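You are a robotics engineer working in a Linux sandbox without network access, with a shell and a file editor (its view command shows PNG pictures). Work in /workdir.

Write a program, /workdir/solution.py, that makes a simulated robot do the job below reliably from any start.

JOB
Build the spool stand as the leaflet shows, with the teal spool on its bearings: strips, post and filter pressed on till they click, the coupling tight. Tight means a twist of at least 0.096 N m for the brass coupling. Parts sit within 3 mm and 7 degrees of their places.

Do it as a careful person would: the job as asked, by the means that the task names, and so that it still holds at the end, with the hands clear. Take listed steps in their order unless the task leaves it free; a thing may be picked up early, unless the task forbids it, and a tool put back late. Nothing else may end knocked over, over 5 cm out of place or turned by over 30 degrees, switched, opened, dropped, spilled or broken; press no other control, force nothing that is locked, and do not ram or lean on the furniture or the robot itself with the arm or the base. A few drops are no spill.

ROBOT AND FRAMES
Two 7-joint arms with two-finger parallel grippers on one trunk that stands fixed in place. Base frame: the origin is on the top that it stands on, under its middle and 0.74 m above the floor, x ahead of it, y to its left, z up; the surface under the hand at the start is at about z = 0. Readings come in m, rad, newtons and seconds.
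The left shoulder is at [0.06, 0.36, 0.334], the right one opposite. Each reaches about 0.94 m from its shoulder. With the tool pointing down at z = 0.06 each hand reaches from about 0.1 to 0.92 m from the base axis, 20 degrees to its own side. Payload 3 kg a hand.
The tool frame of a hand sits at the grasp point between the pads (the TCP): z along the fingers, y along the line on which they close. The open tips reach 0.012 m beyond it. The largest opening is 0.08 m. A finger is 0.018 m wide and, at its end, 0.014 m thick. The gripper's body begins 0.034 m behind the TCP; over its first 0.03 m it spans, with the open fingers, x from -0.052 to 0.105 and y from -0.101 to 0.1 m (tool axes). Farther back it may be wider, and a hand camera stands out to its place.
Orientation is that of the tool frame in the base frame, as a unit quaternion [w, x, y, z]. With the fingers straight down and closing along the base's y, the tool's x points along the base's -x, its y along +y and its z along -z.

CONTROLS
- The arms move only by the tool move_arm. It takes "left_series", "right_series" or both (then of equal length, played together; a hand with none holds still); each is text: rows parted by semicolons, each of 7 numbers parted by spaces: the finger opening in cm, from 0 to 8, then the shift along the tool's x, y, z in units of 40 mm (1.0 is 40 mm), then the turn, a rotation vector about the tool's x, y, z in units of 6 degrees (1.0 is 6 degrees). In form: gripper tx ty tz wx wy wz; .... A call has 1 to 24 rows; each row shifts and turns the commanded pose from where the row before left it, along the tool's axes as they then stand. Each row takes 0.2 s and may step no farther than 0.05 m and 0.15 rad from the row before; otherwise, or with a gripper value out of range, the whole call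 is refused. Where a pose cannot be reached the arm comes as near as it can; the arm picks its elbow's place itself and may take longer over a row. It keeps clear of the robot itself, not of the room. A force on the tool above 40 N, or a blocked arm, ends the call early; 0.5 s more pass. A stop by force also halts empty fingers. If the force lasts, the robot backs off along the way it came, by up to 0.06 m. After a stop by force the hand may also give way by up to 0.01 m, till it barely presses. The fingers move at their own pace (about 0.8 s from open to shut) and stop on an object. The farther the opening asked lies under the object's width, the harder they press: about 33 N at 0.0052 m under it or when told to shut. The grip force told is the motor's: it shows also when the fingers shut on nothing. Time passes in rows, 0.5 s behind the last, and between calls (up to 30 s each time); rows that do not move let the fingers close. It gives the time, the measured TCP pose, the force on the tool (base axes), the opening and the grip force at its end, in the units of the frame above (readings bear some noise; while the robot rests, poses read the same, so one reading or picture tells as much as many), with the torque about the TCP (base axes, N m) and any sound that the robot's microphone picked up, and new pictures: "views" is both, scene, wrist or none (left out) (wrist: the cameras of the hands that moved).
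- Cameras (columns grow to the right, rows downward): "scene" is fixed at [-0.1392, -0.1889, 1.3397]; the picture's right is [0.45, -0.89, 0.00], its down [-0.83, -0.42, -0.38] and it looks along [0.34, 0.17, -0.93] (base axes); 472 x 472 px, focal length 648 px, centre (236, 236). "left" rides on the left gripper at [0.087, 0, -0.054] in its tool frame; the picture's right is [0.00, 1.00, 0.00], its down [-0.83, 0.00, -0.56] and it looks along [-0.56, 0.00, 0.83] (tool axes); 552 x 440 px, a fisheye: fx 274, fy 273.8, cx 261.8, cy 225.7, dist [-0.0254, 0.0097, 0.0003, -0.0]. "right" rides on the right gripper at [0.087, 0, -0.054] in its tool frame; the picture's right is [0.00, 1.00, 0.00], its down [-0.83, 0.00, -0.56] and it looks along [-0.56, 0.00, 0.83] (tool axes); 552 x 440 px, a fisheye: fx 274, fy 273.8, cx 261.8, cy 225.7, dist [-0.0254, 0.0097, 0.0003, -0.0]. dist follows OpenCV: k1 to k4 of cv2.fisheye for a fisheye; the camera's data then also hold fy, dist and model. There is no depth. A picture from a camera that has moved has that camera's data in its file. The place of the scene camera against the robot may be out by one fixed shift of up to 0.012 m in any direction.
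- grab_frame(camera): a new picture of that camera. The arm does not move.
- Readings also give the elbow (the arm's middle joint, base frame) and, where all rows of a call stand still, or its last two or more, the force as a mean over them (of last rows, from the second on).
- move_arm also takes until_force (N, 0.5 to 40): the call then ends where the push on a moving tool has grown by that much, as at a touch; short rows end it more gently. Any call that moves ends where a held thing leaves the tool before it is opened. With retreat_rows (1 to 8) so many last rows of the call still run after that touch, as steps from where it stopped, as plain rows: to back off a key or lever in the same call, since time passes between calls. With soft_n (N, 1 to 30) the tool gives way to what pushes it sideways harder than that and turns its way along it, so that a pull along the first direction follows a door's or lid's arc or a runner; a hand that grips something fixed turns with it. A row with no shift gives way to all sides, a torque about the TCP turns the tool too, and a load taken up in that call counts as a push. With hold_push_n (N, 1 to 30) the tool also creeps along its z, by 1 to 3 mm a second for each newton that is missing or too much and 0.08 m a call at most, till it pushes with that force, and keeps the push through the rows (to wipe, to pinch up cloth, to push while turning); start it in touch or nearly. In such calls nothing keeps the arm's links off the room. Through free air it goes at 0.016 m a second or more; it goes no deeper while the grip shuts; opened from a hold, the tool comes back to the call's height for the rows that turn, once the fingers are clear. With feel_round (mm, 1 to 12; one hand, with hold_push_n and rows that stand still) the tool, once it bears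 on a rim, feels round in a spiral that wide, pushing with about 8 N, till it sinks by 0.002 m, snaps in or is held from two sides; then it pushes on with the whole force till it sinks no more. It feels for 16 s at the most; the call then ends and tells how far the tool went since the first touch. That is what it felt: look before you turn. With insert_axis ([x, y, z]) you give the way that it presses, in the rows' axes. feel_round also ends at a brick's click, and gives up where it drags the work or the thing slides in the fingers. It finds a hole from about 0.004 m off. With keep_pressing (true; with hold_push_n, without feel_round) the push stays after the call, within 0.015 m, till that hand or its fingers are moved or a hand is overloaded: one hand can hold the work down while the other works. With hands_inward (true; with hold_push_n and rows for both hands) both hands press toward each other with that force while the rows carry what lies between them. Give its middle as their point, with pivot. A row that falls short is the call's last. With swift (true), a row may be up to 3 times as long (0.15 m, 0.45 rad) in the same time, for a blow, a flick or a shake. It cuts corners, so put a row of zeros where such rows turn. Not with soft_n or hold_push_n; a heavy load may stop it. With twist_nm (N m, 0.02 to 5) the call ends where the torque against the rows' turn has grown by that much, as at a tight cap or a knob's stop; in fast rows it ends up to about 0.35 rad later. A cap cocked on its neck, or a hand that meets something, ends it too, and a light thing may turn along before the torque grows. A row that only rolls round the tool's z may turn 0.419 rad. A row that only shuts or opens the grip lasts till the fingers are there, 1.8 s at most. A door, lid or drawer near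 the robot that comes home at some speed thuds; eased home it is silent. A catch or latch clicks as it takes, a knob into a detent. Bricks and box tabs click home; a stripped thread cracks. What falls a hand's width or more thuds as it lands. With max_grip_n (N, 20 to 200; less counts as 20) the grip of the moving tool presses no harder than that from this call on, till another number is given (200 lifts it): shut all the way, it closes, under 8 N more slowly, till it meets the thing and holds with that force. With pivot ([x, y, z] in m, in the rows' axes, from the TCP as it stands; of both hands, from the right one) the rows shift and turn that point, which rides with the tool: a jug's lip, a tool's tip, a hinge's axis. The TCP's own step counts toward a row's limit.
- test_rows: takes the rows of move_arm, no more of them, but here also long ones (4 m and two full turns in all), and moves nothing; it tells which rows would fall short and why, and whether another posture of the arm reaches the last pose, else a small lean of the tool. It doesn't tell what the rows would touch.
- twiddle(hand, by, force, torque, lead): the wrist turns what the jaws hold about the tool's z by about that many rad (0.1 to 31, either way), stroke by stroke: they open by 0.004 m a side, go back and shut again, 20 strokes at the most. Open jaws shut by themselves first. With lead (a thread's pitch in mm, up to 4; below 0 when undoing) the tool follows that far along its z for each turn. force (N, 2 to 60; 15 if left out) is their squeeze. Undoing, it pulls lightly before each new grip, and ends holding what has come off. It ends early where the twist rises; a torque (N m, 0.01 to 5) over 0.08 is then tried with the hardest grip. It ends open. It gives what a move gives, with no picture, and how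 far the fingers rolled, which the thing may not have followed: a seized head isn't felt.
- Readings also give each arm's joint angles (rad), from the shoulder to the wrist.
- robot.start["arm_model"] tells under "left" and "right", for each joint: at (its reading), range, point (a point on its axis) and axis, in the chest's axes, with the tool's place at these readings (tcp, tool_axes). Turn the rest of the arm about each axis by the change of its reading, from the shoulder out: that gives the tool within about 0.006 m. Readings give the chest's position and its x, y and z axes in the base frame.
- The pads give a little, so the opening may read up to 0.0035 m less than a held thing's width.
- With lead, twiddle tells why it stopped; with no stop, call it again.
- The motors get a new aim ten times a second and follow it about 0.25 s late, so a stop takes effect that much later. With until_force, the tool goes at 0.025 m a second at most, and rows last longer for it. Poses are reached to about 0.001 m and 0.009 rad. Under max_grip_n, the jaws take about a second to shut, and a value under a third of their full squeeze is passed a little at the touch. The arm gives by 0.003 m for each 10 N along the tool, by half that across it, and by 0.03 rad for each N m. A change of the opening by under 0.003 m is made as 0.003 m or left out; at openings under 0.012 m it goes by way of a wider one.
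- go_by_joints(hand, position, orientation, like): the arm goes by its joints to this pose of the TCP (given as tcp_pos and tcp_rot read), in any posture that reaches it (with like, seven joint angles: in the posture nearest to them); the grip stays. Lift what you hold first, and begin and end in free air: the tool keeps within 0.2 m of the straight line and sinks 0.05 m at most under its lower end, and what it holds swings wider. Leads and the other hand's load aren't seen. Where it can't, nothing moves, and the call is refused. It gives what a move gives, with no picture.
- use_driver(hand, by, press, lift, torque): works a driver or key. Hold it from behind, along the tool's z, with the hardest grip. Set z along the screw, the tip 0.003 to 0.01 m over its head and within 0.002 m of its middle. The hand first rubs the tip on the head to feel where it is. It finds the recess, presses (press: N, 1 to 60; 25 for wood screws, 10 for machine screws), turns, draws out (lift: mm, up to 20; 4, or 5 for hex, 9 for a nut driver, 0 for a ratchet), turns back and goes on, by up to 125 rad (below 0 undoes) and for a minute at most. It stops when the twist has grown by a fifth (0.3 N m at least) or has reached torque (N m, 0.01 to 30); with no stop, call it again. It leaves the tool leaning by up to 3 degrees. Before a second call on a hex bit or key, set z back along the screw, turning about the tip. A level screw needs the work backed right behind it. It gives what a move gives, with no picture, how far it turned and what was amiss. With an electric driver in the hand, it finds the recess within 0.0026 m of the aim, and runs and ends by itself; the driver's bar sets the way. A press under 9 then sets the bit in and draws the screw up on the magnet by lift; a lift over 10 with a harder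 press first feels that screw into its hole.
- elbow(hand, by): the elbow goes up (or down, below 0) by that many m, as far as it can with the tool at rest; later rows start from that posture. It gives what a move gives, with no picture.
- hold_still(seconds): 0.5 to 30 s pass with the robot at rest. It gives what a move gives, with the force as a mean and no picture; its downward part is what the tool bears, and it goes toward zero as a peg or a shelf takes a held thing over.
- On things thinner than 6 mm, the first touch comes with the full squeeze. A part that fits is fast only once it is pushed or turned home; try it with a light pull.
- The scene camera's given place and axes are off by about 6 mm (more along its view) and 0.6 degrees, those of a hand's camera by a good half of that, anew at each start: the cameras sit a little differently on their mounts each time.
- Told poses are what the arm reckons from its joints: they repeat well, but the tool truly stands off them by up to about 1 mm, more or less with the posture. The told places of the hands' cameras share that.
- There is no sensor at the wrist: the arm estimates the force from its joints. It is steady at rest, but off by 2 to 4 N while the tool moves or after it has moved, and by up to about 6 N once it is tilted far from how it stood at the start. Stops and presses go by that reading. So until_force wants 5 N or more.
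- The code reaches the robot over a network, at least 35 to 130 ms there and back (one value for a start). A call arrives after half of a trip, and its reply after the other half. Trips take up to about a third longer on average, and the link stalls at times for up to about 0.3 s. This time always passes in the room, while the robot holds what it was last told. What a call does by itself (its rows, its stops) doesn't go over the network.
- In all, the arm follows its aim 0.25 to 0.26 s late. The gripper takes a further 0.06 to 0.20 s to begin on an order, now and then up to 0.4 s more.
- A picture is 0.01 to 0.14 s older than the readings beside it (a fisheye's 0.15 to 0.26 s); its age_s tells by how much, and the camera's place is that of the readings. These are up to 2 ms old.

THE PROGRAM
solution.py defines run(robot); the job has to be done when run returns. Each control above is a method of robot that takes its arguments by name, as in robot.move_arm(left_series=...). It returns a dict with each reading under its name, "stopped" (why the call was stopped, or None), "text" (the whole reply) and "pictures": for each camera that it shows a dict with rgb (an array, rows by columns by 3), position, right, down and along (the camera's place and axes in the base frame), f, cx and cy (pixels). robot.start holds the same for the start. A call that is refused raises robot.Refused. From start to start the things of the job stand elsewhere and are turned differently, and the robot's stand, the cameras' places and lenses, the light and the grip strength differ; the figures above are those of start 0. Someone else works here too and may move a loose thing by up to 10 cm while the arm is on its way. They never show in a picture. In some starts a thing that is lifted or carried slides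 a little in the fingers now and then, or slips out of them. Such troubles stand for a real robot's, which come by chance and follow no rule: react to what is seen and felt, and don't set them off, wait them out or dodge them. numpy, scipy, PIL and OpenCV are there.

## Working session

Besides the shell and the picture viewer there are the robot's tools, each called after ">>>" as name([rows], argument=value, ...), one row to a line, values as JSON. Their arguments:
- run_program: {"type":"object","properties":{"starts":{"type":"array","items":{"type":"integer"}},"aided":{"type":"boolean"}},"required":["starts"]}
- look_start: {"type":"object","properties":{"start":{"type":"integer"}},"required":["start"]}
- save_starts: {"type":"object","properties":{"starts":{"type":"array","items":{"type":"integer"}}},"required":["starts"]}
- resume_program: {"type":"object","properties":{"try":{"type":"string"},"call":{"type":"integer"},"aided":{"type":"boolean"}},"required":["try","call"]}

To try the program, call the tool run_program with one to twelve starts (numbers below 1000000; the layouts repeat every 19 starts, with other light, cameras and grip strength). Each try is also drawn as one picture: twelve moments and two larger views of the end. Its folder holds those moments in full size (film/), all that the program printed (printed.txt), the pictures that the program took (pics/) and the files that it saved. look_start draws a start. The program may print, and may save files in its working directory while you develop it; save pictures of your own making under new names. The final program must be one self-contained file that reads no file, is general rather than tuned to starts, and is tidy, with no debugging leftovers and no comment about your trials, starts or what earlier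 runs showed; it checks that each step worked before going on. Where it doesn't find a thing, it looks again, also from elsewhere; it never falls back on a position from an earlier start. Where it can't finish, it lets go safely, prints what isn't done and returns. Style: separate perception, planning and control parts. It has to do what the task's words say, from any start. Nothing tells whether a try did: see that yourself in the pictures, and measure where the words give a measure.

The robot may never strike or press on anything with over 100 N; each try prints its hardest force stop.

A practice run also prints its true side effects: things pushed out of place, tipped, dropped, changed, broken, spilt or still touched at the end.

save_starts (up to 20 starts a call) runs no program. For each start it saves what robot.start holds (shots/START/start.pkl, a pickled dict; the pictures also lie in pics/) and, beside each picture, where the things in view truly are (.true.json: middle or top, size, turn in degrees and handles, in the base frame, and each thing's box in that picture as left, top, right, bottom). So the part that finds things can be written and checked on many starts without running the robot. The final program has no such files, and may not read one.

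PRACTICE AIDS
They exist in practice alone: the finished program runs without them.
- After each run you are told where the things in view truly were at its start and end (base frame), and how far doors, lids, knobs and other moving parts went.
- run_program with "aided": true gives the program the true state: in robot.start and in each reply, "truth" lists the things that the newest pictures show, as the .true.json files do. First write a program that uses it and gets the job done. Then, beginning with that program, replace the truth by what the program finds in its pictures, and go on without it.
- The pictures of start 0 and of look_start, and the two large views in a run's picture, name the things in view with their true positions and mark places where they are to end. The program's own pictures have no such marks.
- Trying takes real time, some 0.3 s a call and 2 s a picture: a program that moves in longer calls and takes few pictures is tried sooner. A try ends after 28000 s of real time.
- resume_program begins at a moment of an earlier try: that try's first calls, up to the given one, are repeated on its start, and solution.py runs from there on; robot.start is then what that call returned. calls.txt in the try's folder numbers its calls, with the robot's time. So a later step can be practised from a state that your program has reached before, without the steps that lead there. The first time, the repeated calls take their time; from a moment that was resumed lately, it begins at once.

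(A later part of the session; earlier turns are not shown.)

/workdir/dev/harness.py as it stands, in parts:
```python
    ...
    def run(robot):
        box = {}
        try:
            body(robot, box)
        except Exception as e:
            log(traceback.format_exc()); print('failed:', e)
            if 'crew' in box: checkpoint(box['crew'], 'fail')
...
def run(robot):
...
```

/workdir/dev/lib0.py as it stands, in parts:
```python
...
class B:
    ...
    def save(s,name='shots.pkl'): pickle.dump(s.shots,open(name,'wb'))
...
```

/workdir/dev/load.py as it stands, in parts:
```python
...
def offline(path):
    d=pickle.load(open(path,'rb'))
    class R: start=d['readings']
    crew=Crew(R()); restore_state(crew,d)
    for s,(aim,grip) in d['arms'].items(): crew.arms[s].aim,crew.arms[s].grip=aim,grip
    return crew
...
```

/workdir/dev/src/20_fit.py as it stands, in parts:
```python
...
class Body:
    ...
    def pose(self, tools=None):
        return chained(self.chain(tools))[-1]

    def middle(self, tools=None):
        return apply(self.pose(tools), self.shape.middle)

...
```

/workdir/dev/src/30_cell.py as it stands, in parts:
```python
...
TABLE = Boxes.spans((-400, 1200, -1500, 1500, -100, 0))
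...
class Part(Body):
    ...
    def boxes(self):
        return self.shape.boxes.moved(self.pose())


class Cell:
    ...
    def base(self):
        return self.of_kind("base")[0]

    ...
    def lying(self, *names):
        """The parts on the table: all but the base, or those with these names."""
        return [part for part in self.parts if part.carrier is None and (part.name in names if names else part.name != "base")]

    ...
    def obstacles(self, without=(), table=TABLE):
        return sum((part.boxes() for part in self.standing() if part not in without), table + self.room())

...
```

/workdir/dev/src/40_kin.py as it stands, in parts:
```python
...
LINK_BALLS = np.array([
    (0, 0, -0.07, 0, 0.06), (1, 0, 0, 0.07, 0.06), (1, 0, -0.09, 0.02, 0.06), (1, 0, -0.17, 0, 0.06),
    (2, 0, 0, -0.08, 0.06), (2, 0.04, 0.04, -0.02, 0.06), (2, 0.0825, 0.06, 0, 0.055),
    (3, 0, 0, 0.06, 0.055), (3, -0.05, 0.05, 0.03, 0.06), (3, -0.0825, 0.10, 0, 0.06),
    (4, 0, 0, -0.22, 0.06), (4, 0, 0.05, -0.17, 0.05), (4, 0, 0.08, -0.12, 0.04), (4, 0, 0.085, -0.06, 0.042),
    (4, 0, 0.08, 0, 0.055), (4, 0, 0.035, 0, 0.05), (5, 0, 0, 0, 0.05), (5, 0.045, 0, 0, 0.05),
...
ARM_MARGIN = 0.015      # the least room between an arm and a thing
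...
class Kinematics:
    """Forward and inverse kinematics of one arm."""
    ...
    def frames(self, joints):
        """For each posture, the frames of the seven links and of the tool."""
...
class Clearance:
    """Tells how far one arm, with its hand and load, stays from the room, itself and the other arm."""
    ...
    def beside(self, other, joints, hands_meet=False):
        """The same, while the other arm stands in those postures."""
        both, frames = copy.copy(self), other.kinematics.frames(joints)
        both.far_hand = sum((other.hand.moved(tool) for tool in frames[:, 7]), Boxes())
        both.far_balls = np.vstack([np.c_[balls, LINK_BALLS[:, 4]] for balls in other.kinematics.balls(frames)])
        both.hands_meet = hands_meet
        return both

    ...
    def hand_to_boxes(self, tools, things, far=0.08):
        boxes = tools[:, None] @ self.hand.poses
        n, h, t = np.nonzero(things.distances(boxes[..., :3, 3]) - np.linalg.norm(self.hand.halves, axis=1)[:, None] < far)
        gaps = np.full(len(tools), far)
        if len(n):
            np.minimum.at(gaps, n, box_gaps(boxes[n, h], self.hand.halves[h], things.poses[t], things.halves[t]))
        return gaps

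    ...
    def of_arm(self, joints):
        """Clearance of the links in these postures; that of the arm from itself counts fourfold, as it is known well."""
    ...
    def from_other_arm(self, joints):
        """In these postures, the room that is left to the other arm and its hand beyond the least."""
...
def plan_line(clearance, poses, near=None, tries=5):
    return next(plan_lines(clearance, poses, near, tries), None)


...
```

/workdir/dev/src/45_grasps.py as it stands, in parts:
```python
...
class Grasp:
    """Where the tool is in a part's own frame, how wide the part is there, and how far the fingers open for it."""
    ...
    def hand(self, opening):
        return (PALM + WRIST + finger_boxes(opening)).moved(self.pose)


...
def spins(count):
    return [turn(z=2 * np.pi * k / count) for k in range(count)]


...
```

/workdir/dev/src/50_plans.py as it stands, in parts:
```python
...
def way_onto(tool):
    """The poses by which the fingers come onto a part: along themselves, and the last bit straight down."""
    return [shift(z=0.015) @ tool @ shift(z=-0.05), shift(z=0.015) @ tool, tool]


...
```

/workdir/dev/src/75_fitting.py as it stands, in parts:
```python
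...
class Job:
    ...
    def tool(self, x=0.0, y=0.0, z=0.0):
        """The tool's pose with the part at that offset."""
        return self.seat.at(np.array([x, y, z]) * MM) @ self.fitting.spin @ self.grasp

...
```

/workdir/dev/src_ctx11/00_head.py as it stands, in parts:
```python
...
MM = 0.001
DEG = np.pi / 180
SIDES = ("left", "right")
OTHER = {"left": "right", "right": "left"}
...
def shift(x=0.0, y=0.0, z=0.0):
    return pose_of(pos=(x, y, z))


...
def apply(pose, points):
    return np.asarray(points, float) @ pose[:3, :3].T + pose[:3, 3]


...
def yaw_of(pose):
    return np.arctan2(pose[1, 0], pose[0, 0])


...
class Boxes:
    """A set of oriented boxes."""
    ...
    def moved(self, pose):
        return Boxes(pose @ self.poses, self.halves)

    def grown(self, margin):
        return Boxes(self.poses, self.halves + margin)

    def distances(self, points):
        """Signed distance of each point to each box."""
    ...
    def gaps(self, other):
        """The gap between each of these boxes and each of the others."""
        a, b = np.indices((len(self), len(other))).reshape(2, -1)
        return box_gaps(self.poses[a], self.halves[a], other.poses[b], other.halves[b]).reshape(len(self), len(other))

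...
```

```bash
cd /workdir; grep ">>\|TROUBLE\|LOSE\|enter" runs/080_start28/log.txt | grep -v "look_at\|back_off" | cut -c1-200 | head -40; ls runs/080_start28/film runs/080_start28/pics | head -40; cat dev/load.py
```

```text
[0] >> take_stock
[15] enter base mid [0.179 0.112 0.007] up [0. 0. 1.] 
[15] enter spool mid [ 0.345 -0.197  0.084] up [ 0.  1. -0.] 
[15] enter frame mid [0.47  0.415 0.012] up [0. 0. 1.] 
[15] enter frame mid [0.387 0.028 0.012] up [ 0. -0.  1.] 
[15] enter strip mid [0.36  0.182 0.005] up [0. 0. 1.] 
[15] enter strip mid [0.436 0.244 0.005] up [ 0. -0.  1.] 
[47] enter post mid [0.279 0.317 0.01 ] up [0. 1. 0.] 
[47] enter bearing mid [ 0.253 -0.116  0.015] up [-0. -0.  1.] 
[47] enter bearing mid [ 0.337 -0.118  0.015] up [-0. -0.  1.] 
[47] enter bearing mid [ 0.212 -0.115  0.015] up [-0. -0.  1.] 
[47] enter bearing mid [ 0.296 -0.117  0.015] up [-0. -0.  1.] 
[47] enter filter mid [0.294 0.252 0.011] up [0. 1. 0.] 
[47] enter coupling mid [0.173 0.366 0.009] up [-0.  1. -0.] 
[47] >> place_base
[47] >> pick_up strip right tilt-15 c0.1
[64] >> lay strip 
[75] >> slide base right tilt-12 c0.1 
[93] >> nudge coupling
[103] TROUBLE the left hand is shut and empty @ check_grip:2140<play:2157<set_grip:2183<nudge:2486
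[106] >> review
[115] LOSE coupling [0.168 0.365 0.009]
[115] enter coupling mid [0.16  0.362 0.009] up [0. 1. 0.] 
[129] >> nudge coupling
[129] TROUBLE no hand can get at the coupling @ nudge:2477
[129] >> review
[141] >> do_step ('frame', 1)
[141] >> pick_up frame left tilt-10 c0.1
[158] >> hand_over frame tilt0 [ 0. 13.  4.]
[184] >> bring ('frame', 1) right tilt0 c0.1
[210] >> nudge coupling
[210] TROUBLE no hand can get at the coupling @ nudge:2477
[210] >> review
[242] >> nudge coupling
[242] TROUBLE no hand can get at the coupling @ nudge:2477
[242] >> review
[256] >> do_step ('frame', -1)
[256] >> pick_up frame left tilt0 c0.1
[273] >> lay frame 
[284] >> pick_up frame left tilt-10 c0.3
runs/080_start28/film:
00_0s.png
01_43s.png
02_78s.png
03_136s.png
04_194s.png
05_265s.png
06_372s.png
07_463s.png
08_634s.png
09_782s.png
10_1021s.png
11_1109s.png

runs/080_start28/pics:
000_left.json
000_left.png
000_right.json
000_right.png
000_scene.json
000_scene.png
002_left.json
002_left.png
003_right.json
003_right.png
007_right.json
007_right.png
010_left.json
010_left.png
014_left.json
014_left.png
017_right.json
017_right.png
025_left.json
025_left.png
030_left.json
030_left.png
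035_left.json
035_left.png
045_right.json
import glob,pickle,json,time,sys
sys.path.insert(0,'/workdir/dev')
for _f in sorted(glob.glob('/workdir/dev/src/*.py')): exec(compile(open(_f).read(),_f,'exec'))
np.set_printoptions(precision=3,suppress=True,linewidth=170)
from vis import wr,grid,gain
def start(i): return pickle.load(open(f'/workdir/shots/{i}/start.pkl','rb'))
def truth(i):
    out=[]
    for c in ('scene','left','right'):
        for t in json.load(open(f'/workdir/shots/{i}/pics/000_{c}.true.json'))['things']:
            if not any(o['name']==t['name'] and o['centre']==t['centre'] for o in out): out.append(t)
    return out
exec(open('/workdir/dev/dbg.py').read())
def offline(path):
    d=pickle.load(open(path,'rb'))
    class R: start=d['readings']
    crew=Crew(R()); restore_state(crew,d)
    for s,(aim,grip) in d['arms'].items(): crew.arms[s].aim,crew.arms[s].grip=aim,grip
    return crew
def run_views(run, names, spread=(0.4, 0.08)):
    """Views from a run's pics folder; the other hand is taken to be far away."""
    from PIL import Image
    S = []
    for n in names:
        j = json.load(open(f'/workdir/runs/{run}/pics/{n}.json')); j['rgb'] = np.array(Image.open(f'/workdir/runs/{run}/pics/{n}.png').convert('RGB'))
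        side = n.split('_')[1]; cam = pose_of(np.stack([j['right'], j['down'], j['along']], 1), j['position'])
        S.append(dict(pic=j, side=side, tools={side: cam @ inverse(LENS), OTHER[side]: shift(-1, 0, 2)}, openings={s: 0.08 for s in SIDES}))
    return mkviews(S, None, spread)[0]
```

```bash
cd /workdir; python3 - <<'E'
from PIL import Image
import glob
fs=sorted(glob.glob('runs/080_start28/pics/*.png'))
print([f.split('/')[-1] for f in fs[:30]])
a=Image.open('runs/080_start28/film/01_43s.png'); print(a.size)
ims=[Image.open(f'runs/080_start28/pics/{n}.png').convert('RGB') for n in ('000_scene','000_left')]
W=sum(i.width for i in ims)+a.width; H=max(max(i.height for i in ims),a.height)
o=Image.new('RGB',(W,H)); x=0
for i in ims+[a]: o.paste(i,(x,0)); x+=i.width
o.save('tmp/a.png')
E
```

```text
['000_left.png', '000_right.png', '000_scene.png', '002_left.png', '003_right.png', '007_right.png', '010_left.png', '014_left.png', '017_right.png', '025_left.png', '030_left.png', '035_left.png', '045_right.png', '051_right.png', '057_right.png', '067_right.png', '070_right.png', '077_right.png', '090_right.png', '098_right.png', '101_right.png', '110_right.png', '131_left.png', '135_left.png', '140_left.png', '147_left.png', '151_left.png', '156_left.png', '160_left.png', '164_left.png']
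(640, 400)
```

View /workdir/tmp/a.png

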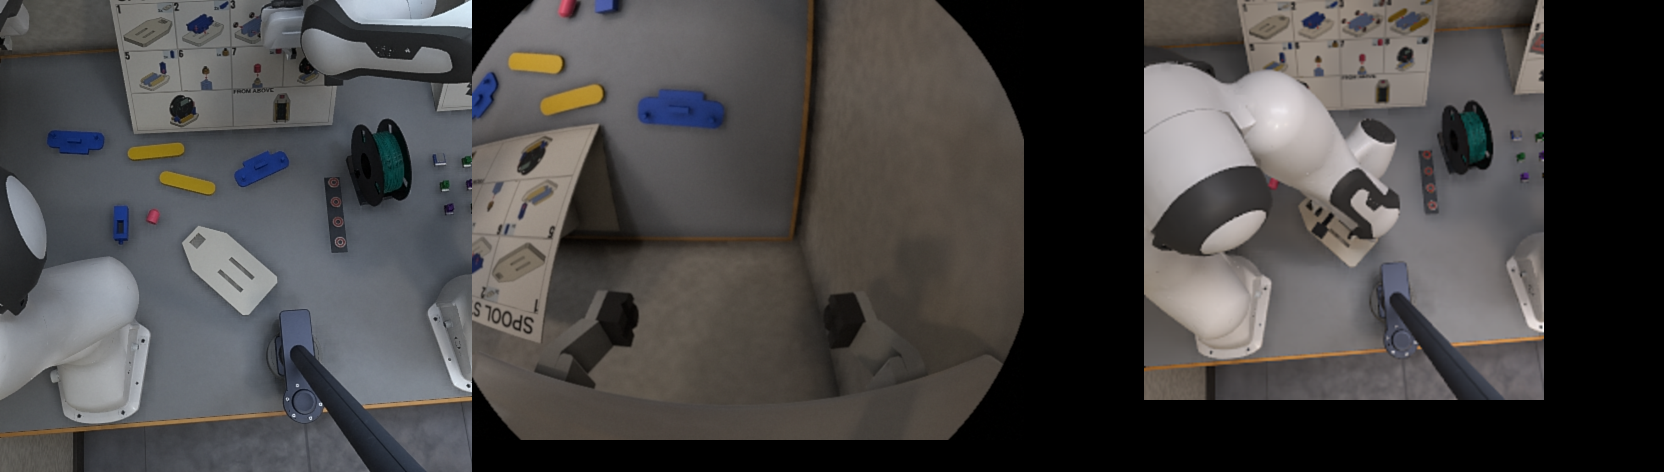

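```bash
cd /workdir; export OMP_NUM_THREADS=1 OPENBLAS_NUM_THREADS=1; grep -n "nudge coupling" runs/080_start{55,74,66}/log.txt | head; ls runs/080_start55/ck* runs/080_start74/ck* runs/080_start66/ck* | tr '\n' ' ' | cut -c1-2500; cat > /tmp/tn3.py <<'E'
exec(open('dev/load.py').read())
for ck in sys.argv[1:]:
    crew=offline(f'runs/{ck}.pkl'); cell=crew.cell
    part=cell.lying('coupling')[0]; print(ck,part.middle(), part.pose()[:3,2], 'base', cell.base.middle())
    things = cell.obstacles([part], Boxes())
    corners, core = apply(part.pose(), part.shape.corners) / MM, apply(part.pose(), part.shape.core) / MM
    for (tilt,h),deep,(opening,face) in itertools.product(((0,2),(-20,2),(-26,2),(25,2),(40,2),(50,2),(55,6)),(5,0,-3),((80,'out'),(80,'in'),(5,'out'))):
      for spin,s in itertools.product(spins(24),(1,-1)):
        d=s*spin[:3,1]
        back=((corners-core)@d).min()-3
        off=back+(opening/2 if face=='in' else -opening/2-14.5)
        tip = (*(core+off*d)[:2] + deep * np.sign(tilt) * spin[:2, 0], corners[:, 2].min() + h)
        g = Grasp(tip, -Z, spin[:3, 0], opening, tilt, 0)
        c=Clearance(crew.kinematics['left'],g.opening,things+TABLE)
        T=np.array(way_onto(g.pose)+[shift(*d*k)@g.pose for k in (0.01,0.02,0.03,0.04,0.05)])
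        a,b,e=[c.hand_to_boxes(T,x).min()/MM for x in (c.feet,things,TABLE)]
        pb=min(part.boxes().moved(shift(*d*k)).gaps(c.feet.grown(-0.015)).min() for k in (0,0.01,0.02,0.03,0.05))/MM
        if a>0 and b>-4 and pb>2:
            ln=[bool(plan_line(Clearance(crew.kinematics[s],g.opening,things+TABLE.moved(shift(z=-0.002))),way_onto(g.pose)+[T[-1]])) for s in SIDES]
            if any(ln): print('  ',tilt,deep,opening,face,round(yaw_of(spin)/DEG),d[:2].round(2),f'feet {a:.0f} things {b:.0f} table {e:.0f} part {pb:.0f}',ln)
E
timeout 550 python3 /tmp/tn3.py 080_start28/ck_0047 080_start28/ck_0129
```

```text
runs/080_start55/log.txt:189:[83] >> nudge coupling
runs/080_start74/log.txt:206:[97] >> nudge coupling
runs/080_start74/log.txt:466:[358] >> nudge coupling
runs/080_start74/log.txt:510:[405] >> nudge coupling
runs/080_start74/log.txt:845:[734] >> nudge coupling
runs/080_start66/log.txt:200:[93] >> nudge coupling
runs/080_start55/ck_0046.pkl runs/080_start55/ck_0047.pkl runs/080_start55/ck_0067.pkl runs/080_start55/ck_0093.pkl runs/080_start55/ck_0125.pkl runs/080_start55/ck_0164.pkl runs/080_start55/ck_0195.pkl runs/080_start55/ck_0216.pkl runs/080_start55/ck_0262.pkl runs/080_start55/ck_0341.pkl runs/080_start55/ck_0368.pkl runs/080_start55/ck_0409.pkl runs/080_start55/ck_0453.pkl runs/080_start55/ck_0497.pkl runs/080_start55/ck_0535.pkl runs/080_start55/ck_0588.pkl runs/080_start55/ck_0626.pkl runs/080_start55/ck_0673.pkl runs/080_start55/ck_0718.pkl runs/080_start55/ck_0755.pkl runs/080_start55/ck_0811.pkl runs/080_start55/ck_0833.pkl runs/080_start55/ck_0873.pkl runs/080_start55/ck_0923.pkl runs/080_start55/ck_0971.pkl runs/080_start55/ck_1008.pkl runs/080_start55/ck_1044.pkl runs/080_start55/ck_1057.pkl runs/080_start55/ck_1077.pkl runs/080_start55/ck_1160.pkl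 runs/080_start55/ck_1215.pkl runs/080_start55/ck_1235.pkl runs/080_start55/ck_1274.pkl runs/080_start55/ck_1302.pkl runs/080_start55/ck_1335.pkl runs/080_start55/ck_1361.pkl runs/080_start55/ck_1368.pkl runs/080_start55/ck_1404.pkl runs/080_start55/ck_1447.pkl runs/080_start55/ck_1476.pkl runs/080_start55/ck_1555.pkl runs/080_start55/ck_1632.pkl runs/080_start55/ck_1674.pkl runs/080_start55/ck_1720.pkl runs/080_start55/ck_1739.pkl runs/080_start55/ck_1766.pkl runs/080_start55/ck_1772.pkl runs/080_start66/ck_0048.pkl runs/080_start66/ck_0172.pkl runs/080_start66/ck_0215.pkl runs/080_start66/ck_0240.pkl runs/080_start66/ck_0311.pkl runs/080_start66/ck_0339.pkl runs/080_start66/ck_0384.pkl runs/080_start66/ck_0421.pkl runs/080_start66/ck_0465.pkl runs/080_start66/ck_0518.pkl runs/080_start66/ck_0564.pkl runs/080_start66/ck_0604.pkl runs/080_start66/ck_0650.pkl runs/080_start66/ck_0699.pkl runs/080_start66/ck_0744.pkl runs/080_start66/ck_0794.pkl runs/080_start66/ck_0858.pkl runs/080_start66/ck_0906.pkl runs/080_start66/ck_0952.pkl runs/080_start66/ck_0980.pkl runs/080_start66/ck_1055.pkl runs/080_start66/ck_1132.pkl runs/080_start66/ck_1205.pkl runs/080_start66/ck_1233.pkl runs/080_start66/ck_1250.pkl runs/080_start66/ck_1276.pkl runs/080_start66/ck_1278.pkl runs/080_start74/ck_0046.pkl runs/080_start74/ck_0066.pkl runs/080_start74/ck_0080.pkl runs/080_start74/ck_0105.pkl runs/080_start74/ck_0145.pkl runs/080_start74/ck_0329.pkl runs/080_start74/ck_0370.pkl runs/080_start74/ck_0419.pkl runs/080_start74/ck_0461.pkl runs/080_start74/ck_0480.pkl runs/080_start74/ck_0545.pkl runs/080_start74/ck_0570.pkl runs/0
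080_start28/ck_0047 [0.173 0.366 0.009] [ 0.614  0.79  -0.   ] base [0.181 0.113 0.007]
   55 -3 80 out 180 [-0. -1.] feet 1 things 5 table -1 part 11 [True, False]
   55 -3 80 in 180 [0. 1.] feet 1 things 5 table -1 part 11 [True, False]
080_start28/ck_0129 [0.16  0.362 0.009] [ 0.998 -0.056  0.   ] base [0.301 0.12  0.007]
```

```bash
cd /workdir; sed -n 60,112p dev/src/45_grasps.py; grep -n "def \|^class " dev/src/30_cell.py dev/src/00_head.py; grep -n "def obstacles" -A14 dev/src/30_cell.py; grep ">>\|TROUBLE\|LOSE\|enter" runs/080_start74/log.txt | grep -v "look_at\|back_off\|review" | cut -c1-170 | head -75
```

```text
STROKE = np.pi / 3      # by how much the coupling is turned at a time
STRIP_PITCH = 6.5       # by how many degrees a strip is held up at one end while its other end goes on

HANDLING = {
    "base": Handling([UPRIGHT], [], slides=either_way((0, 91.2, 6.5), -Z, X, 9.6, tilts=(0, 12, -12), spare=6)
                     + [grasp for y in (15, 48, -75) for grasp in either_way((0, y, BASE_TOP), -Z, Y, 0, tilts=(0, -20), spare=56)]),
    "frame": Handling([UPRIGHT], [Grasp((0, 1, 4), -Y, s * X, 8, tilt, 7) for s in (1, -1) for tilt in (0, 15, -15)],
                      [Grasp((0, -9.5, 9.5), -Z, -Y, 28, tilt) for tilt in (-10, -20, -30)]
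                      + either_way((0, -38, 5.3), -ON_PINS[2, :3], ON_PINS[1, :3], 60, tilts=(0, -15, -28, 20))
                      + either_way((0, -21, 4), Y, X, 8, tilts=(0, 20)),
                      either_way((0, -9.5, 9.5), -Z, Y, 28, 12, (0, 20, -20)) + either_way((0, -10.75, 1.2), -Z, X, 48.5, 12)),
    "bearing": Handling([spin @ face for face in (UPRIGHT, UPSIDE_DOWN) for spin in spins(12)],
                        [Grasp((0, -10, -4.8), -Y, -Z, 22, tilt, 6) for tilt in (-20, -30)],
                        [Grasp((0, 0, -2.7), -Z, s * X, 22, tilt, 6) for s in (1, -1) for tilt in (0, -12, -24)],
                        either_way((0, 0, -2.7), -Z, X, 22, tilts=(20, 35))),
    "strip": Handling(spins(2), [Grasp((end * 42, 6.5, 4.5), -Y, s * end * X, 9, -s * (lean + STRIP_PITCH), 7)
                                 for end in (1, -1) for s in (1, -1) for lean in (0, 12, 24)],
                      [Grasp((s * x, 0, 4.5 - 3.3 * up), -up * Z, s * X, 28, tilt)
                       for s in (1, -1) for x in (0, 30) for tilt in (0, -15, -28) for up in (1, -1)],
                      [grasp for x in (0, 30) for up in (1, -1)
                       for grasp in either_way((x, 0, 4.5 - 3.3 * up), -up * Z, X, 28, tilts=(0, 20, 35))],
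                      [Grasp((0, 0, 4.5 + 4.5 * up), -up * Z, Y, 0, tilt, 50) for tilt in (0, -15, 15) for up in (1, -1)]),
    "post": Handling(spins(2), [Grasp((0, 0, 52), -Z, s * X, 20, tilt) for s in (1, -1) for tilt in (0, 15)],
                     [Grasp(24 * Z - 7 * up, -up, -Z, width, tilt) for tilt in (0, -15, -28) for up, width in ((Y, 26), (X, 20))],
                     [grasp for z in (20, 48) for up, width in ((Y, 26), (X, 20))
                      for grasp in either_way(z * Z - 7 * up, -up, Z, width, 36)]),
    "coupling": Handling(spins(6), [Grasp((0, 0, 6.5), -Z, X, 18)],
                         [Grasp((0, -7, -4), -Y, -Z, 20.8, tilt) for tilt in (-10, -20)] + [Grasp((0, 0, 4.5), Z, X, 18, 20)],
                         either_way((0, -7, 7), -Y, Z, 20.8, 24) + either_way((0, -7, 11.5), -Y, X, 23, 12)),
    "filter": Handling(spins(12), [Grasp((0, 0, 12), -Z, X, 22)],
                       [Grasp((0, -8, 0), -Y, -Z, 22, tilt) for tilt in (-10, -20)] + [Grasp((0, 0, 10), Z, X, 22, 30)],
                       either_way((0, -8, 11), -Y, Z, 22, 24) + either_way((0, -8, 14), -Y, X, 28, 12)),
    "spool": Handling([UPRIGHT], [Grasp((0, 46, 0), -Y, s * X, 56, tilt, 16) for s in (1, -1) for tilt in (0, 20)]),
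}


def strip_end(hold):
    """The end of the strip at which a hold is."""
    return np.sign(hold.pose[0, 3])


def pinches(end):
    """Grasps, in a frame's axes, that take frame and strip together over the pin at that end."""
    grasps = []
    for s, lean in itertools.product((1, -1), (20, 30, 42, 52)):
        grasps.append(Grasp((0, 0, 0), -Y, s * end * X, 27, -s * lean, 14))
        grasps[-1].pose = shift(end * 43 * MM, 2 * MM, 15 * MM) @ pose_of(grasps[-1].pose[:3, :3]) @ shift(z=-3 * MM)
    return grasps


def over_strip(hold, height, out):
    """The tool, in a frame's axes, over the end of the strip that was held; height of its tips and place across in mm."""
dev/src/30_cell.py:19:class Part(Body):
dev/src/30_cell.py:22:    def __init__(self, kind, pose, leans=False):
dev/src/30_cell.py:27:    def hand_to(self, carrier, pose, *spread):
dev/src/30_cell.py:30:    def boxes(self):
dev/src/30_cell.py:34:class Cell:
dev/src/30_cell.py:37:    def __init__(self, hands):
dev/src/30_cell.py:51:    def base(self):
dev/src/30_cell.py:54:    def with_parts(self, parts):
dev/src/30_cell.py:60:    def movables(self):
dev/src/30_cell.py:64:    def enter(self, kind, pose, leans=False):
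dev/src/30_cell.py:71:    def seat(self, part, seat, spin=UPRIGHT):
dev/src/30_cell.py:76:    def lose(self, part, near):
dev/src/30_cell.py:87:    def next_step(self):
dev/src/30_cell.py:90:    def missing(self):
dev/src/30_cell.py:93:    def of_kind(self, name):
dev/src/30_cell.py:96:    def held_by(self, side):
dev/src/30_cell.py:99:    def carried(self):
dev/src/30_cell.py:102:    def lying(self, *names):
dev/src/30_cell.py:106:    def standing(self):
dev/src/30_cell.py:109:    def landmarks(self):
dev/src/30_cell.py:113:    def rails(self):
dev/src/30_cell.py:117:    def room(self):
dev/src/30_cell.py:121:    def obstacles(self, without=(), table=TABLE):
dev/src/30_cell.py:124:    def may_lie(self, body):
dev/src/30_cell.py:135:    def may_have_gone(self, part):
dev/src/30_cell.py:144:def furnish(cell, views, far_views):
dev/src/30_cell.py:165:def label_first(views, spool):
dev/src/30_cell.py:170:def find_loose(cell, kind, views):
dev/src/30_cell.py:177:def strays(cell, kind, views):
dev/src/30_cell.py:188:def find_strays(cell, kind, views, place):
dev/src/30_cell.py:198:def seek_on_seat(cell, views, part):
dev/src/30_cell.py:212:def find_on_seat(cell, seat, views):
dev/src/30_cell.py:225:def follow_base(cell, views):
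dev/src/30_cell.py:229:    def match(pose):
dev/src/30_cell.py:241:def has_gone(cell, part, views):
dev/src/30_cell.py:249:def revise(cell, views, place):
dev/src/30_cell.py:251:    def near(part, distance):
dev/src/00_head.py:24:class Trouble(Exception):
dev/src/00_head.py:28:def first_of(attempts):
dev/src/00_head.py:37:def pose_of(rot=np.eye(3), pos=(0, 0, 0)):
dev/src/00_head.py:43:def shift(x=0.0, y=0.0, z=0.0):
dev/src/00_head.py:47:def turn(x=0.0, y=0.0, z=0.0):
dev/src/00_head.py:52:def from_axes(y, z, pos=(0, 0, 0)):
dev/src/00_head.py:59:def inverse(pose):
dev/src/00_head.py:63:def apply(pose, points):
dev/src/00_head.py:67:def unit(vectors):
dev/src/00_head.py:72:def rotvec(rot):
dev/src/00_head.py:76:def yaw_of(pose):
dev/src/00_head.py:80:def apart(a, b):
dev/src/00_head.py:85:def blend(a, b, share):
dev/src/00_head.py:91:def between(a, b, step, angle_step):
dev/src/00_head.py:98:class Boxes:
dev/src/00_head.py:101:    def __init__(self, poses=(), halves=()):
dev/src/00_head.py:106:    def spans(*spans):
dev/src/00_head.py:111:    def __add__(self, other):
dev/src/00_head.py:114:    def __len__(self):
dev/src/00_head.py:117:    def moved(self, pose):
dev/src/00_head.py:120:    def grown(self, margin):
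dev/src/00_head.py:123:    def distances(self, points):
dev/src/00_head.py:133:    def gaps(self, other):
dev/src/00_head.py:138:    def near(self, points, distance):
dev/src/00_head.py:146:    def hide(self, eye, points):
dev/src/00_head.py:156:def box_gaps(poses_a, halves_a, poses_b, halves_b):
121:    def obstacles(self, without=(), table=TABLE):
122-        return sum((part.boxes() for part in self.standing() if part not in without), table + self.room())
123-
124-    def may_lie(self, body):
125-        """Whether a body could lie where it is: on the table or the base, and clear of the fixtures and the other parts."""
126-        middle, bottom = body.middle(), apply(body.pose(), body.shape.corners)[:, 2].min()
127-        others = [part for part in self.standing() if part.name != "base" or middle[2] < BASE_TOP * MM]
128-        boxes = sum((part.boxes() for part in others), self.fixtures.grown(-6 * MM) + CAMERA_POLE)
129-        afloat = bottom > 12.5 * MM and self.base.boxes().distances(middle[None] * (1, 1, 0)).min() > 0
130-        within = -0.1 < middle[0] < self.far_edge and middle[1] < self.left_edge and bottom > -4 * MM
131-        nearest = min(1.3 * body.shape.radius, 0.02)
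132-        double = any(np.linalg.norm(middle - other.middle()) < nearest for other in self.standing() if other.shape is body.shape)
133-        return within and not afloat and not double and boxes.distances(middle[None]).min() > 3 * MM
134-
135-    def may_have_gone(self, part):
[0] >> take_stock
[15] enter base mid [0.339 0.349 0.007] up [-0. -0.  1.] 
[15] enter spool mid [0.39  0.108 0.083] up [0. 1. 0.] 
[15] enter frame mid [0.355 0.5   0.012] up [0. 0. 1.] 
[15] enter frame mid [0.22  0.497 0.012] up [ 0. -0.  1.] 
[15] enter strip mid [0.424 0.509 0.004] up [-0. -0.  1.] 
[15] enter strip mid [0.48  0.517 0.004] up [ 0. -0.  1.] 
[46] enter post mid [0.53  0.688 0.01 ] up [ 0.  1. -0.] 
[46] enter bearing mid [0.311 0.212 0.014] up [-0. -0.  1.] 
[46] enter bearing mid [0.269 0.214 0.014] up [-0.  0.  1.] 
[46] enter bearing mid [0.227 0.215 0.014] up [-0.  0.  1.] 
[46] enter bearing mid [0.353 0.211 0.015] up [-0. -0.  1.] 
[46] enter filter mid [0.169 0.704 0.011] up [0. 1. 0.] 
[46] enter coupling mid [0.175 0.301 0.009] up [-0.  1. -0.] 
[46] >> place_base
[46] >> slide base left tilt-20 c0.0 
[66] TROUBLE the base has not come to its place @ place_base:2565
[80] >> place_base
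[80] >> slide base left tilt-20 c0.1 
[97] >> nudge coupling
[105] TROUBLE the right arm ended 8 mm short: None @ reach:2170<nudge:2483
[145] >> do_step ('frame', 1)
[145] >> pick_up frame left tilt-30 c1.8
[161] >> hand_over frame tilt0 [ 0. 13.  4.]
[186] >> put_back frame
[186] >> hand_over frame tilt-30 [  0. -15.  24.]
[211] >> lay frame 
[223] >> pick_up frame left tilt-20 c1.2
[237] >> hand_over frame tilt0 [ 0. 13.  4.]
[259] >> put_back frame
[259] >> hand_over frame tilt-20 [  0. -14.  24.]
[283] >> lay frame 
[292] >> pick_up frame left tilt-20 c1.1
[306] >> hand_over frame tilt0 [ 0. 13.  4.]
[329] >> bring ('frame', 1) right tilt0 c0.6
[358] >> nudge coupling
[370] TROUBLE the right arm ended 17 mm short: None @ reach:2170<nudge:2485
[405] >> nudge coupling
[419] TROUBLE the right arm ended 14 mm short: None @ reach:2170<nudge:2483
[461] >> do_step ('frame', -1)
[461] >> pick_up frame left tilt-20 c3.0
[480] >> lay frame 
[480] TROUBLE the arms find no free way @ go:2280<travel:2289<lay:2447
[535] >> put_back frame
[535] >> lay frame 
[545] TROUBLE the left arm ended 23 mm short: None @ reach:2170<swing:2210<go:2285<travel:2289<lay:2447
[570] >> do_step ('frame', -1)
[570] >> put_back frame
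[570] >> lay frame 
[583] >> pick_up frame left tilt40 c1.5
[603] >> lay frame 
[613] >> pick_up frame left tilt-10 c2.7
[630] >> hand_over frame tilt0 [ 0. 13.  4.]
[636] TROUBLE the left arm ended 21 mm short: None @ reach:2170<swing:2210<go:2285<hand_over:2516
[677] >> do_step ('frame', -1)
[677] >> hand_over frame tilt0 [ 0. 13.  4.]
[707] >> bring ('frame', -1) right tilt0 c0.2
[734] >> nudge coupling
[746] LOSE coupling [0.177 0.221 0.008]
[767] LOSE bearing [0.269 0.212 0.014]
[767] LOSE bearing [0.226 0.211 0.014]
[767] enter coupling mid [0.183 0.293 0.009] up [-0.  1. -0.] 
[789] LOSE bearing [0.311 0.216 0.014]
[789] enter bearing mid [0.27  0.198 0.014] up [-0. -0.  1.] 
[789] enter bearing mid [0.228 0.197 0.014] up [-0. -0.  1.] 
[789] enter bearing mid [0.312 0.203 0.014] up [-0.  0.  1.] 
[820] >> pick_up coupling right tilt-20 c2.1
[841] >> lay coupling 
[854] >> do_step ('bearing', 1, 1)
[854] >> pick_up bearing right tilt-24 c0.1
[871] >> hand_over bearing tilt-20 [ 0.  4. -9.]
[895] >> bring ('bearing', 1, 1) left tilt-20 c2.4
[935] >> do_step ('bearing', 1, -1)
[935] >> pick_up bearing right tilt0 c0.6
[958] >> hand_over bearing tilt-20 [ 0.  4. -9.]
```

```bash
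cd /workdir; L=runs/080_start74/log.txt; for n in 104 105 369 370 418 419 544 545 635 636; do grep "^\[$n\]" $L | cut -c1-330 | head -3; done; cat dev/harness.py | sed -n 1,60p
```

```text
[104]   t=217.4 move r [200.7 305.2  76.9] F [ 0.  -0.2  0.2] w37.4 g0   
[105]   t=218.4 move r [183.3 304.9  39.2] F [0.1 0.4 0.1] w37.4 g0    right hand out of reach, approached as far as the arm can: row 2 (row 2: the arm would meet the robot's body; short by 0.008 m and 0.0 rad)
[105] TROUBLE the right arm ended 8 mm short: None @ reach:2170<nudge:2483
[105] >> back_off
[369]   t=550.5 move r [182.7 304.5  35.8] F [0.7 0.8 0.2] w37.4 g0    right hand out of reach, approached as far as the arm can: row 2 (row 2: the arm would meet the robot's body; short by 0.005 m and 0.0 rad)
[370]   t=552.4 move r [183.  304.5  33.4] F [0.1 1.1 0.2] w37.4 g0 {'until_force': 8}  
[370] TROUBLE the right arm ended 17 mm short: None @ reach:2170<nudge:2485
[370] >> back_off
[418]   t=629.6 move r [201.9 305.2  77.3] F [0.6 0.1 0.6] w37.4 g0   
[419]   t=630.7 move r [189.3 305.1  44. ] F [0.5 0.3 0.3] w37.4 g0    right hand out of reach, approached as far as the arm can: row 2 (row 2: the arm would meet the robot's body; short by 0.014 m and 0.0 rad)
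[419] TROUBLE the right arm ended 14 mm short: None @ reach:2170<nudge:2483
[419] >> back_off
[544]   t=842.5 go_b l [327.2 604.6 219.1] F [-1.6 -1.7  0.7] w48.0 g36   
[544] REFUSED go_by_joints go_by_joints was refused: it found no way there; nothing moved {'hand': 'left', 'position': array([0.22, 0.5 , 0.08]), 'orientation': array([ 0.009,  0.984,  0.05 , -0.172]), 'like': array([-2.602,  1.199,  1.505,  2.972, -1.419,  1.507, -2.716])} [array([-2.34,  1.14,  1.8 ,  2.47, -0.99,  1.7 , -2.83
[545]   t=846.7 move l [229.4 518.2  89.7] F [-0.2 -0.8  1. ] w48.0 g36    left hand out of reach, approached as far as the arm can: row 11 (row 11: the arm would meet the robot's body; short by 0.006 m and 0.0 rad)
[545] TROUBLE the left arm ended 23 mm short: None @ reach:2170<swing:2210<go:2285<travel:2289<lay:2447
[545] >> back_off
[635]   t=985.0 move l [396.9 658.5 101.4] F [-0.6  0.1  1.1] w26.9 g36   
[635] REFUSED go_by_joints go_by_joints was refused: it found no way there; nothing moved {'hand': 'left', 'position': array([0.401, 0.628, 0.156]), 'orientation': array([-0.146,  0.81 ,  0.567,  0.027]), 'like': array([-0.354, -0.014, -0.271,  2.621, -0.59 ,  0.552, -2.036])} [array([ 0.38,  0.61, -1.22,  2.44, -1.78, -0.3 , -1
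[636]   t=987.9 move l [406.6 646.8 147.4] F [-1.  -0.6  0.4] w26.9 g36    left hand out of reach, approached as far as the arm can: row 10 (row 10: joint 5, 6 at its end (1 is at the shoulder); short by 0.004 m and 0.07 rad)
[636] TROUBLE the left arm ended 21 mm short: None @ reach:2170<swing:2210<go:2285<hand_over:2516
[636] >> back_off
# ---- dev harness ----
import pickle, time, os, traceback
np.set_printoptions(precision=3, suppress=True, linewidth=170)
_log = None
CALLS = [0]; TROUBLES = [0]; MAX_TROUBLES = 12
def log(*a):
    global _log
    if _log is None: _log = open('log.txt', 'w')
    print(f"[{CALLS[0]}]", *a, file=_log, flush=True)
exec(open('/workdir/dev/dbg.py').read())
_call = Link.call
def _logged(self, name, **kw):
    try:
        r = _call(self, name, **kw)
    except Trouble as t:
        log('REFUSED', name, t, {k: np.round(v, 3) if isinstance(v, list) else v for k, v in kw.items()}, [np.round(self.readings[s + '_joint angles'], 2) for s in SIDES]); raise
    CALLS[0] += 1
    if name not in ('grab_frame', 'hold_still'):
        sd = kw.get('hand') or ('left' if 'left_series' in kw else 'right')
        extra = [l for l in r['text'].split('\n') if l and not l.startswith(('left_', 'right_', 'clock', 'chest', 'truth', 'head', 'stopped')) and 'joints allow' not in l]
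        opts = {k: v for k, v in kw.items() if k not in ('left_series', 'right_series', 'position', 'orientation', 'like', 'hand')}
        miss = np.abs(np.array(r[sd + '_joint angles']) - kw['like']).max() if 'like' in kw else 0
        log(f"  t={r['clock']:.1f}", name[:4], sd[0], np.round(np.array(r[sd + '_tcp_pos']) / MM, 1), 'F', np.round(r[sd + '_wrist_force'], 1), f"w{r[sd + '_gripper_width'] / MM:.1f} g{r[sd + '_grasp_force']:.0f}", opts or '', f"miss{miss:.2f}" if miss > 0.1 else '', r['stopped'] or '', *extra)
    return r
Link.call = _logged
_look = Crew.look
def _looked(self, *sides, **kw):
    V = _look(self, *sides, **kw)
    for v in V:
        v.tag = f"{CALLS[0]:04d}_{v.side}"
    return V
Crew.look = _looked
_View = View.__init__
def _vinit(self, picture, *a):
    _View(self, picture, *a); self.picture = picture
View.__init__ = _vinit
def dump_views(name, V, crew):
    pickle.dump(dict(S=[dict(pic=v.picture, side=v.side, tools={s: t.prior for s, t in v.tools.items()}, openings=v.openings) for v in V], state=state_of(crew)), open(name + '.pkl', 'wb'))
def save_im(name, im): cv2.imwrite(name + '.png', np.ascontiguousarray(im[..., ::-1]))
def state_of(crew):
    c = crew.cell
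    return dict(le=c.left_edge, fe=c.far_edge, fx=(c.fixtures.poses, c.fixtures.halves), calls=CALLS[0], fitted={k: c.parts.index(p) for k, p in c.fitted.items()}, stands2=[(c.parts.index(p) if p in c.parts else None, b.poses, b.halves) for p, b in c.stands.items()], leans=[p.spread is LEANING for p in c.parts], hints=c.hints, workplace=c.workplace, done=c.done, troubles=crew.troubles, ways={s: a.way_out for s, a in crew.arms.items()},
                origins=[p.origin and (p.origin[0].side, all_grasps(p).index(p.origin[0].grasp), p.origin[1]) for p in c.parts],
                priors=[p.place.prior for p in c.parts], grasps=[p.grasp and all_grasps(p).index(p.grasp) for p in c.parts], rng=pickle.dumps(crew.rng),
                parts=[(p.kind.name, c.parts.index(p.carrier) if isinstance(p.carrier, Body) else p.carrier, p.place.pose, p.place.spread) for p in c.parts],
                lenses={s: (l.pose, l.spread) for s, l in crew.lenses.items()}, arms={s: (a.aim, a.grip) for s, a in crew.arms.items()},
                readings={k: v for k, v in crew.link.readings.items() if k not in ('pictures', 'truth')})
def checkpoint(crew, name):
    pickle.dump(state_of(crew), open(f'ck_{name}.pkl', 'wb')); log('CHECKPOINT', name)
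def restored(robot, path):
    d = pickle.load(open(path, 'rb'))
    robot_start = dict(d['readings']); robot_start.update(robot.start)
    class R:
        start = robot_start
        def __getattr__(self, k): return getattr(robot, k)
    crew = Crew(R()); restore_state(crew, d); CALLS[0] = d['calls']
    for s, (aim, grip) in d['arms'].items(): crew.arms[s].aim, crew.arms[s].grip = aim, grip
    return crew
def guarded(body):
    def run(robot):
```

```bash
cd /workdir; export OMP_NUM_THREADS=1 OPENBLAS_NUM_THREADS=1; grep -H "would meet the robot" runs/0[5-8]*/log.txt | sed -E 's/:\[([0-9]+)\].*move (.) (\[[^]]*\]).*short by ([0-9.]+).*/ \1 \2 \3 \4/' > /tmp/meet.txt; wc -l /tmp/meet.txt; cat > /tmp/meet.py <<'E'
exec(open('dev/load.py').read())
import os
for l in open('/tmp/meet.txt'):
    f,n,s=l.split()[:3]; run=f[:-8]; p=f'{run}/ck_{int(n):04d}.pkl'
    if not os.path.exists(p): continue
    d=pickle.load(open(p,'rb')); r=d['readings']; side={'l':'left','r':'right'}[s]
    k=Kinematics(side,r); q=np.array(r[side+'_joint angles']); c=Clearance(k,r[side+'_gripper_width'],Boxes())
    T=k.tool(q); feet=c.feet.grown(-ARM_MARGIN)
    g=c.hand.moved(T).gaps(feet); i,j=np.unravel_index(g.argmin(),g.shape)
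    balls=k.balls(k.frames(q))[0]; bd=feet.distances(balls[8:])-LINK_BALLS[8:,4:]; bi,bj=np.unravel_index(bd.argmin(),bd.shape)
    ko=Kinematics(OTHER[side],r); co=Clearance(ko,0.08,Boxes()); oth=c.beside(co,np.array(r[OTHER[side]+'_joint angles']),True).from_other_arm(q)[0]
    print(run[5:],n,s,(T[:3,3]/MM).round(0),'z',T[:3,2].round(2),'x',T[:3,0].round(2),f'hand{i}-foot{j} {g.min()/MM:.0f} ball{bi+8}-foot{bj} {bd.min()/MM:.0f} arm {c.of_arm(q)[0]/MM:.0f} other {oth/MM:.0f}',l.split()[-1])
E
python3 /tmp/meet.py; cat /tmp/meet.txt | awk '{print $1}' | sort | uniq -c
```

```text
48 /tmp/meet.txt
067_start7 143 r [153. 178.  91.] z [ 0.15  0.08 -0.99] x [-0.79 -0.59 -0.17] hand0-foot7 14 ball20-foot9 88 arm 12 other 24 0.01
067_start7 167 r [152. 175.  88.] z [ 0.14  0.06 -0.99] x [-0.86 -0.48 -0.15] hand1-foot7 14 ball20-foot9 89 arm 12 other 51 0.011
067_start7 195 r [152. 176.  82.] z [ 0.15  0.08 -0.99] x [-0.84 -0.52 -0.17] hand0-foot7 13 ball20-foot9 90 arm 15 other 74 0.005
      3 runs/067_start7/log.txt
     14 runs/068_start9/log.txt:[1]
      7 runs/068_start9/log.txt:[2]
      5 runs/071_start9/log.txt
     12 runs/072_start9/log.txt:[1]
      2 runs/073_start28/log.txt
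      1 runs/080_start55/log.txt
      4 runs/080_start74/log.txtTraceback (most recent call last):
  File "/tmp/meet.py", line 4, in <module>
    f,n,s=l.split()[:3]; run=f[:-8]; p=f'{run}/ck_{int(n):04d}.pkl'
                                                   ~~~^^^
ValueError: invalid literal for int() with base 10: 'left'
```

```bash
cd /workdir; export OMP_NUM_THREADS=1 OPENBLAS_NUM_THREADS=1; grep -v "txt:\[" /tmp/meet.txt > /tmp/m2; mv /tmp/m2 /tmp/meet.txt; python3 /tmp/meet.py | tail -n +4; grep -c . runs/079*/log.txt; tail -40 runs/079*/printed.txt | cut -c1-200
```

```text
071_start9 101 r [169. 361. 161.] z [-0.62  0.   -0.79] x [ 0.79  0.   -0.62] hand6-foot8 10 ball20-foot9 85 arm 10 other 39 0.017
071_start9 905 r [168. 362. 162.] z [-0.62 -0.   -0.79] x [ 0.79  0.   -0.62] hand8-foot8 11 ball20-foot9 85 arm 9 other 29 0.017
071_start9 945 r [169. 361. 161.] z [-0.61  0.   -0.79] x [ 0.79 -0.   -0.61] hand6-foot8 10 ball20-foot9 85 arm 23 other 23 0.017
071_start9 967 r [169. 361. 162.] z [-0.59  0.16 -0.79] x [ 0.76 -0.2  -0.61] hand6-foot8 9 ball14-foot9 81 arm 4 other 40 0.019
071_start9 995 r [169. 361. 162.] z [-0.61  0.   -0.79] x [ 0.79 -0.   -0.61] hand6-foot8 11 ball20-foot9 85 arm 24 other 45 0.017
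073_start28 98 l [177. 361. 149.] z [-0.87 -0.   -0.5 ] x [-0.5  -0.    0.87] hand6-foot3 15 ball20-foot3 111 arm 96 other 241 0.008
073_start28 935 l [177. 361. 148.] z [-0.87 -0.   -0.5 ] x [-0.5   0.    0.87] hand8-foot3 15 ball20-foot3 111 arm 96 other 178 0.006
080_start55 93 r [183. 305.  39.] z [-0.44 -0.   -0.9 ] x [ 0.9   0.   -0.44] hand5-foot6 20 ball20-foot8 56 arm 7 other 59 0.008
080_start74 105 r [183. 304.  38.] z [-0.44 -0.   -0.9 ] x [ 0.9   0.   -0.44] hand5-foot6 20 ball20-foot8 56 arm 3 other 30 0.008
080_start74 419 r [190. 305.  43.] z [-0.34 -0.   -0.94] x [ 0.94 -0.   -0.34] hand5-foot8 20 ball20-foot8 52 arm 3 other 50 0.014
080_start74 545 l [229. 519.  89.] z [-0.35 -0.03 -0.94] x [ 0.93  0.12 -0.35] hand5-foot1 85 ball14-foot4 57 arm 42 other 372 0.006
left -26 0.3 gaps [80, 57, 53, 49, 45, 41, 37, 33, 29, 25, 25, 25, 25, 24, 20, 16, 12, 8, 4, 0, -4, -8, -9, -9]
    left hand would fall short: row 13, 14, 15, 16, 17, 18, 19, 20, 21, 22, 23, 24 (row 13: joint 4, 7 at its end (1 is at the shoulder); short by 0.006 m and 0.0 rad; no clear posture reaches the las
left -26 0.36 gaps [80, 57, 53, 49, 45, 41, 37, 33, 29, 25, 21, 17, 13, 9, 5, 1, -3, -7, -11, -15, -19, -23, -27, -31]
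    left hand would fall short: row 6, 7, 8, 9, 10, 11, 12, 13, 14, 15, 16, 17, 18, 19, 20, 21, 22, 23, 24 (row 6: joint 4, 7 at its end (1 is at the shoulder); short by 0.004 m and 0.0 rad; no clear 
left -26 0.4 gaps [80, 57, 53, 49, 45, 41, 37, 33, 29, 25, 21, 17, 13, 9, 5, 5, 5, 5, 4, 0, -4, -8, -12, -16]
    left hand would fall short: row 5, 6, 7, 8, 9, 10, 11, 12, 13, 14, 15, 16, 17, 18, 19, 20, 21, 22, 23, 24 (row 5: the arm would meet the robot's body; short by 0.003 m and 0.0 rad; no clear postur
left 40 0.3 gaps [75, 45, 41, 37, 33, 29, 25, 21, 21, 21, 21, 20, 16, 12, 8, 4, 0, -4, -8, -12, -13, -13, -13, -13]
    left hand would fall short: row 14, 15, 16, 17, 18, 19, 20, 21, 22, 23, 24 (row 14: the arm would meet the robot's body; short by 0.005 m and 0.0 rad; no clear posture reaches the last pose from h
left 40 0.36 gaps [75, 45, 41, 37, 33, 29, 25, 21, 17, 13, 9, 5, 1, -3, -7, -11, -15, -19, -23, -27, -31, -35, -39, -39]
    left hand would fall short: row 12, 13, 14, 15, 16, 17, 18, 19, 20, 21, 22, 23, 24 (row 12: the arm would meet the robot's body; short by 0.007 m and 0.0 rad; no clear posture reaches the last pos
left 40 0.4 gaps [75, 45, 41, 37, 33, 29, 25, 21, 17, 13, 9, 5, 1, 1, 1, 1, 0, -4, -8, -12, -16, -20, -24, -28]
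    left hand would fall short: row 13, 14, 15, 16, 17, 18, 19, 20, 21, 22, 23, 24 (row 13: the arm would meet the robot's body; short by 0.004 m and 0.0 rad; no clear posture reaches the last pose fr
left 0 0.3 no
left 0 0.36 no
left 0 0.4 no
left 25 0.3 gaps [45, 21, 21, 21, 18, 14, 10, 6, 2, -2, -6, -10, -13, -13, -13, -13, -13, -13, -14, -18, -22, -26, -30, -34]
    left hand would fall short: row 6, 7, 8, 9, 10, 11, 12, 13, 14, 15, 16, 17, 18, 19, 20, 21, 22, 23, 24 (row 6: the arm would meet the robot's body; short by 0.003 m and 0.0 rad; no clear posture r
left 25 0.36 gaps [45, 15, 11, 7, 3, -1, -5, -9, -13, -17, -21, -25, -29, -33, -37, -39, -39, -39, -39, -42, -46, -50, -54, -54]
    left hand would fall short: row 2, 3, 4, 5, 6, 7, 8, 9, 10, 11, 12, 13, 14, 15, 16, 17, 18, 19, 20, 21, 22, 23, 24 (row 2: joint 4 at its end (1 is at the shoulder); short by 0.01 m and 0.0 rad; n
left 25 0.4 gaps [45, 15, 11, 7, 3, 1, 1, 1, 1, -2, -6, -10, -14, -18, -22, -26, -30, -33, -33, -33, -33, -33, -33, -34]
    left hand would fall short: row 5, 6, 7, 8, 9, 10, 11, 12, 13, 14, 15, 16, 17, 18, 19, 20, 21, 22, 23, 24 (row 5: the arm would meet the robot's body; short by 0.007 m and 0.0 rad; no clear postur
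goto the left arm was stopped on its way: stopped (left hand): the force on the tool passed its limit at 40 N (the readings are from after the stop); the commanded pose is now the measured one
right -26 0.3 gaps [80, 57, 53, 49, 45, 41, 37, 33, 29, 25, 25, 25, 25, 24, 20, 16, 12, 8, 4, 0, -4, -8, -9, -9]
    right hand would fall short: row 17, 18, 19, 20, 21, 22, 23, 24 (row 17: the arm would meet the robot's body; short by 0.007 m and 0.0 rad; no clear posture reaches the last pose from here)
right -26 0.36 no
right -26 0.4 no
right 40 0.3 gaps [75, 45, 41, 37, 33, 29, 25, 21, 21, 21, 21, 20, 16, 12, 8, 4, 0, -4, -8, -12, -13, -13, -13, -13]
    right hand would fall short: row 14, 15, 16, 17, 18, 19, 20, 21, 22, 23, 24 (row 14: the arm would meet the robot's body; short by 0.005 m and 0.0 rad; no clear posture reaches the last pose from 
right 40 0.36 no
right 40 0.4 no
right 0 0.3 gaps [57, 27, 25, 25, 25, 25, 22, 18, 14, 10, 6, 2, -2, -5, -9, -9, -11, -12, -12, -15, -19, -23, -27, -31]
    right hand would fall short: row 9, 10, 11, 12, 13, 14, 15, 16, 17, 18, 19, 20, 21, 22, 23, 24 (row 9: the arm would meet the robot's body; short by 0.005 m and 0.0 rad; no clear posture reaches t
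goto the right arm ended 57 mm short: None
right 0 0.36 no
right 0 0.4 no
goto the right arm ended 6 mm short: None
right 25 0.3 no
right 25 0.36 no
right 25 0.4 nogrep: runs/079*/log.txt: No such file or directory
```

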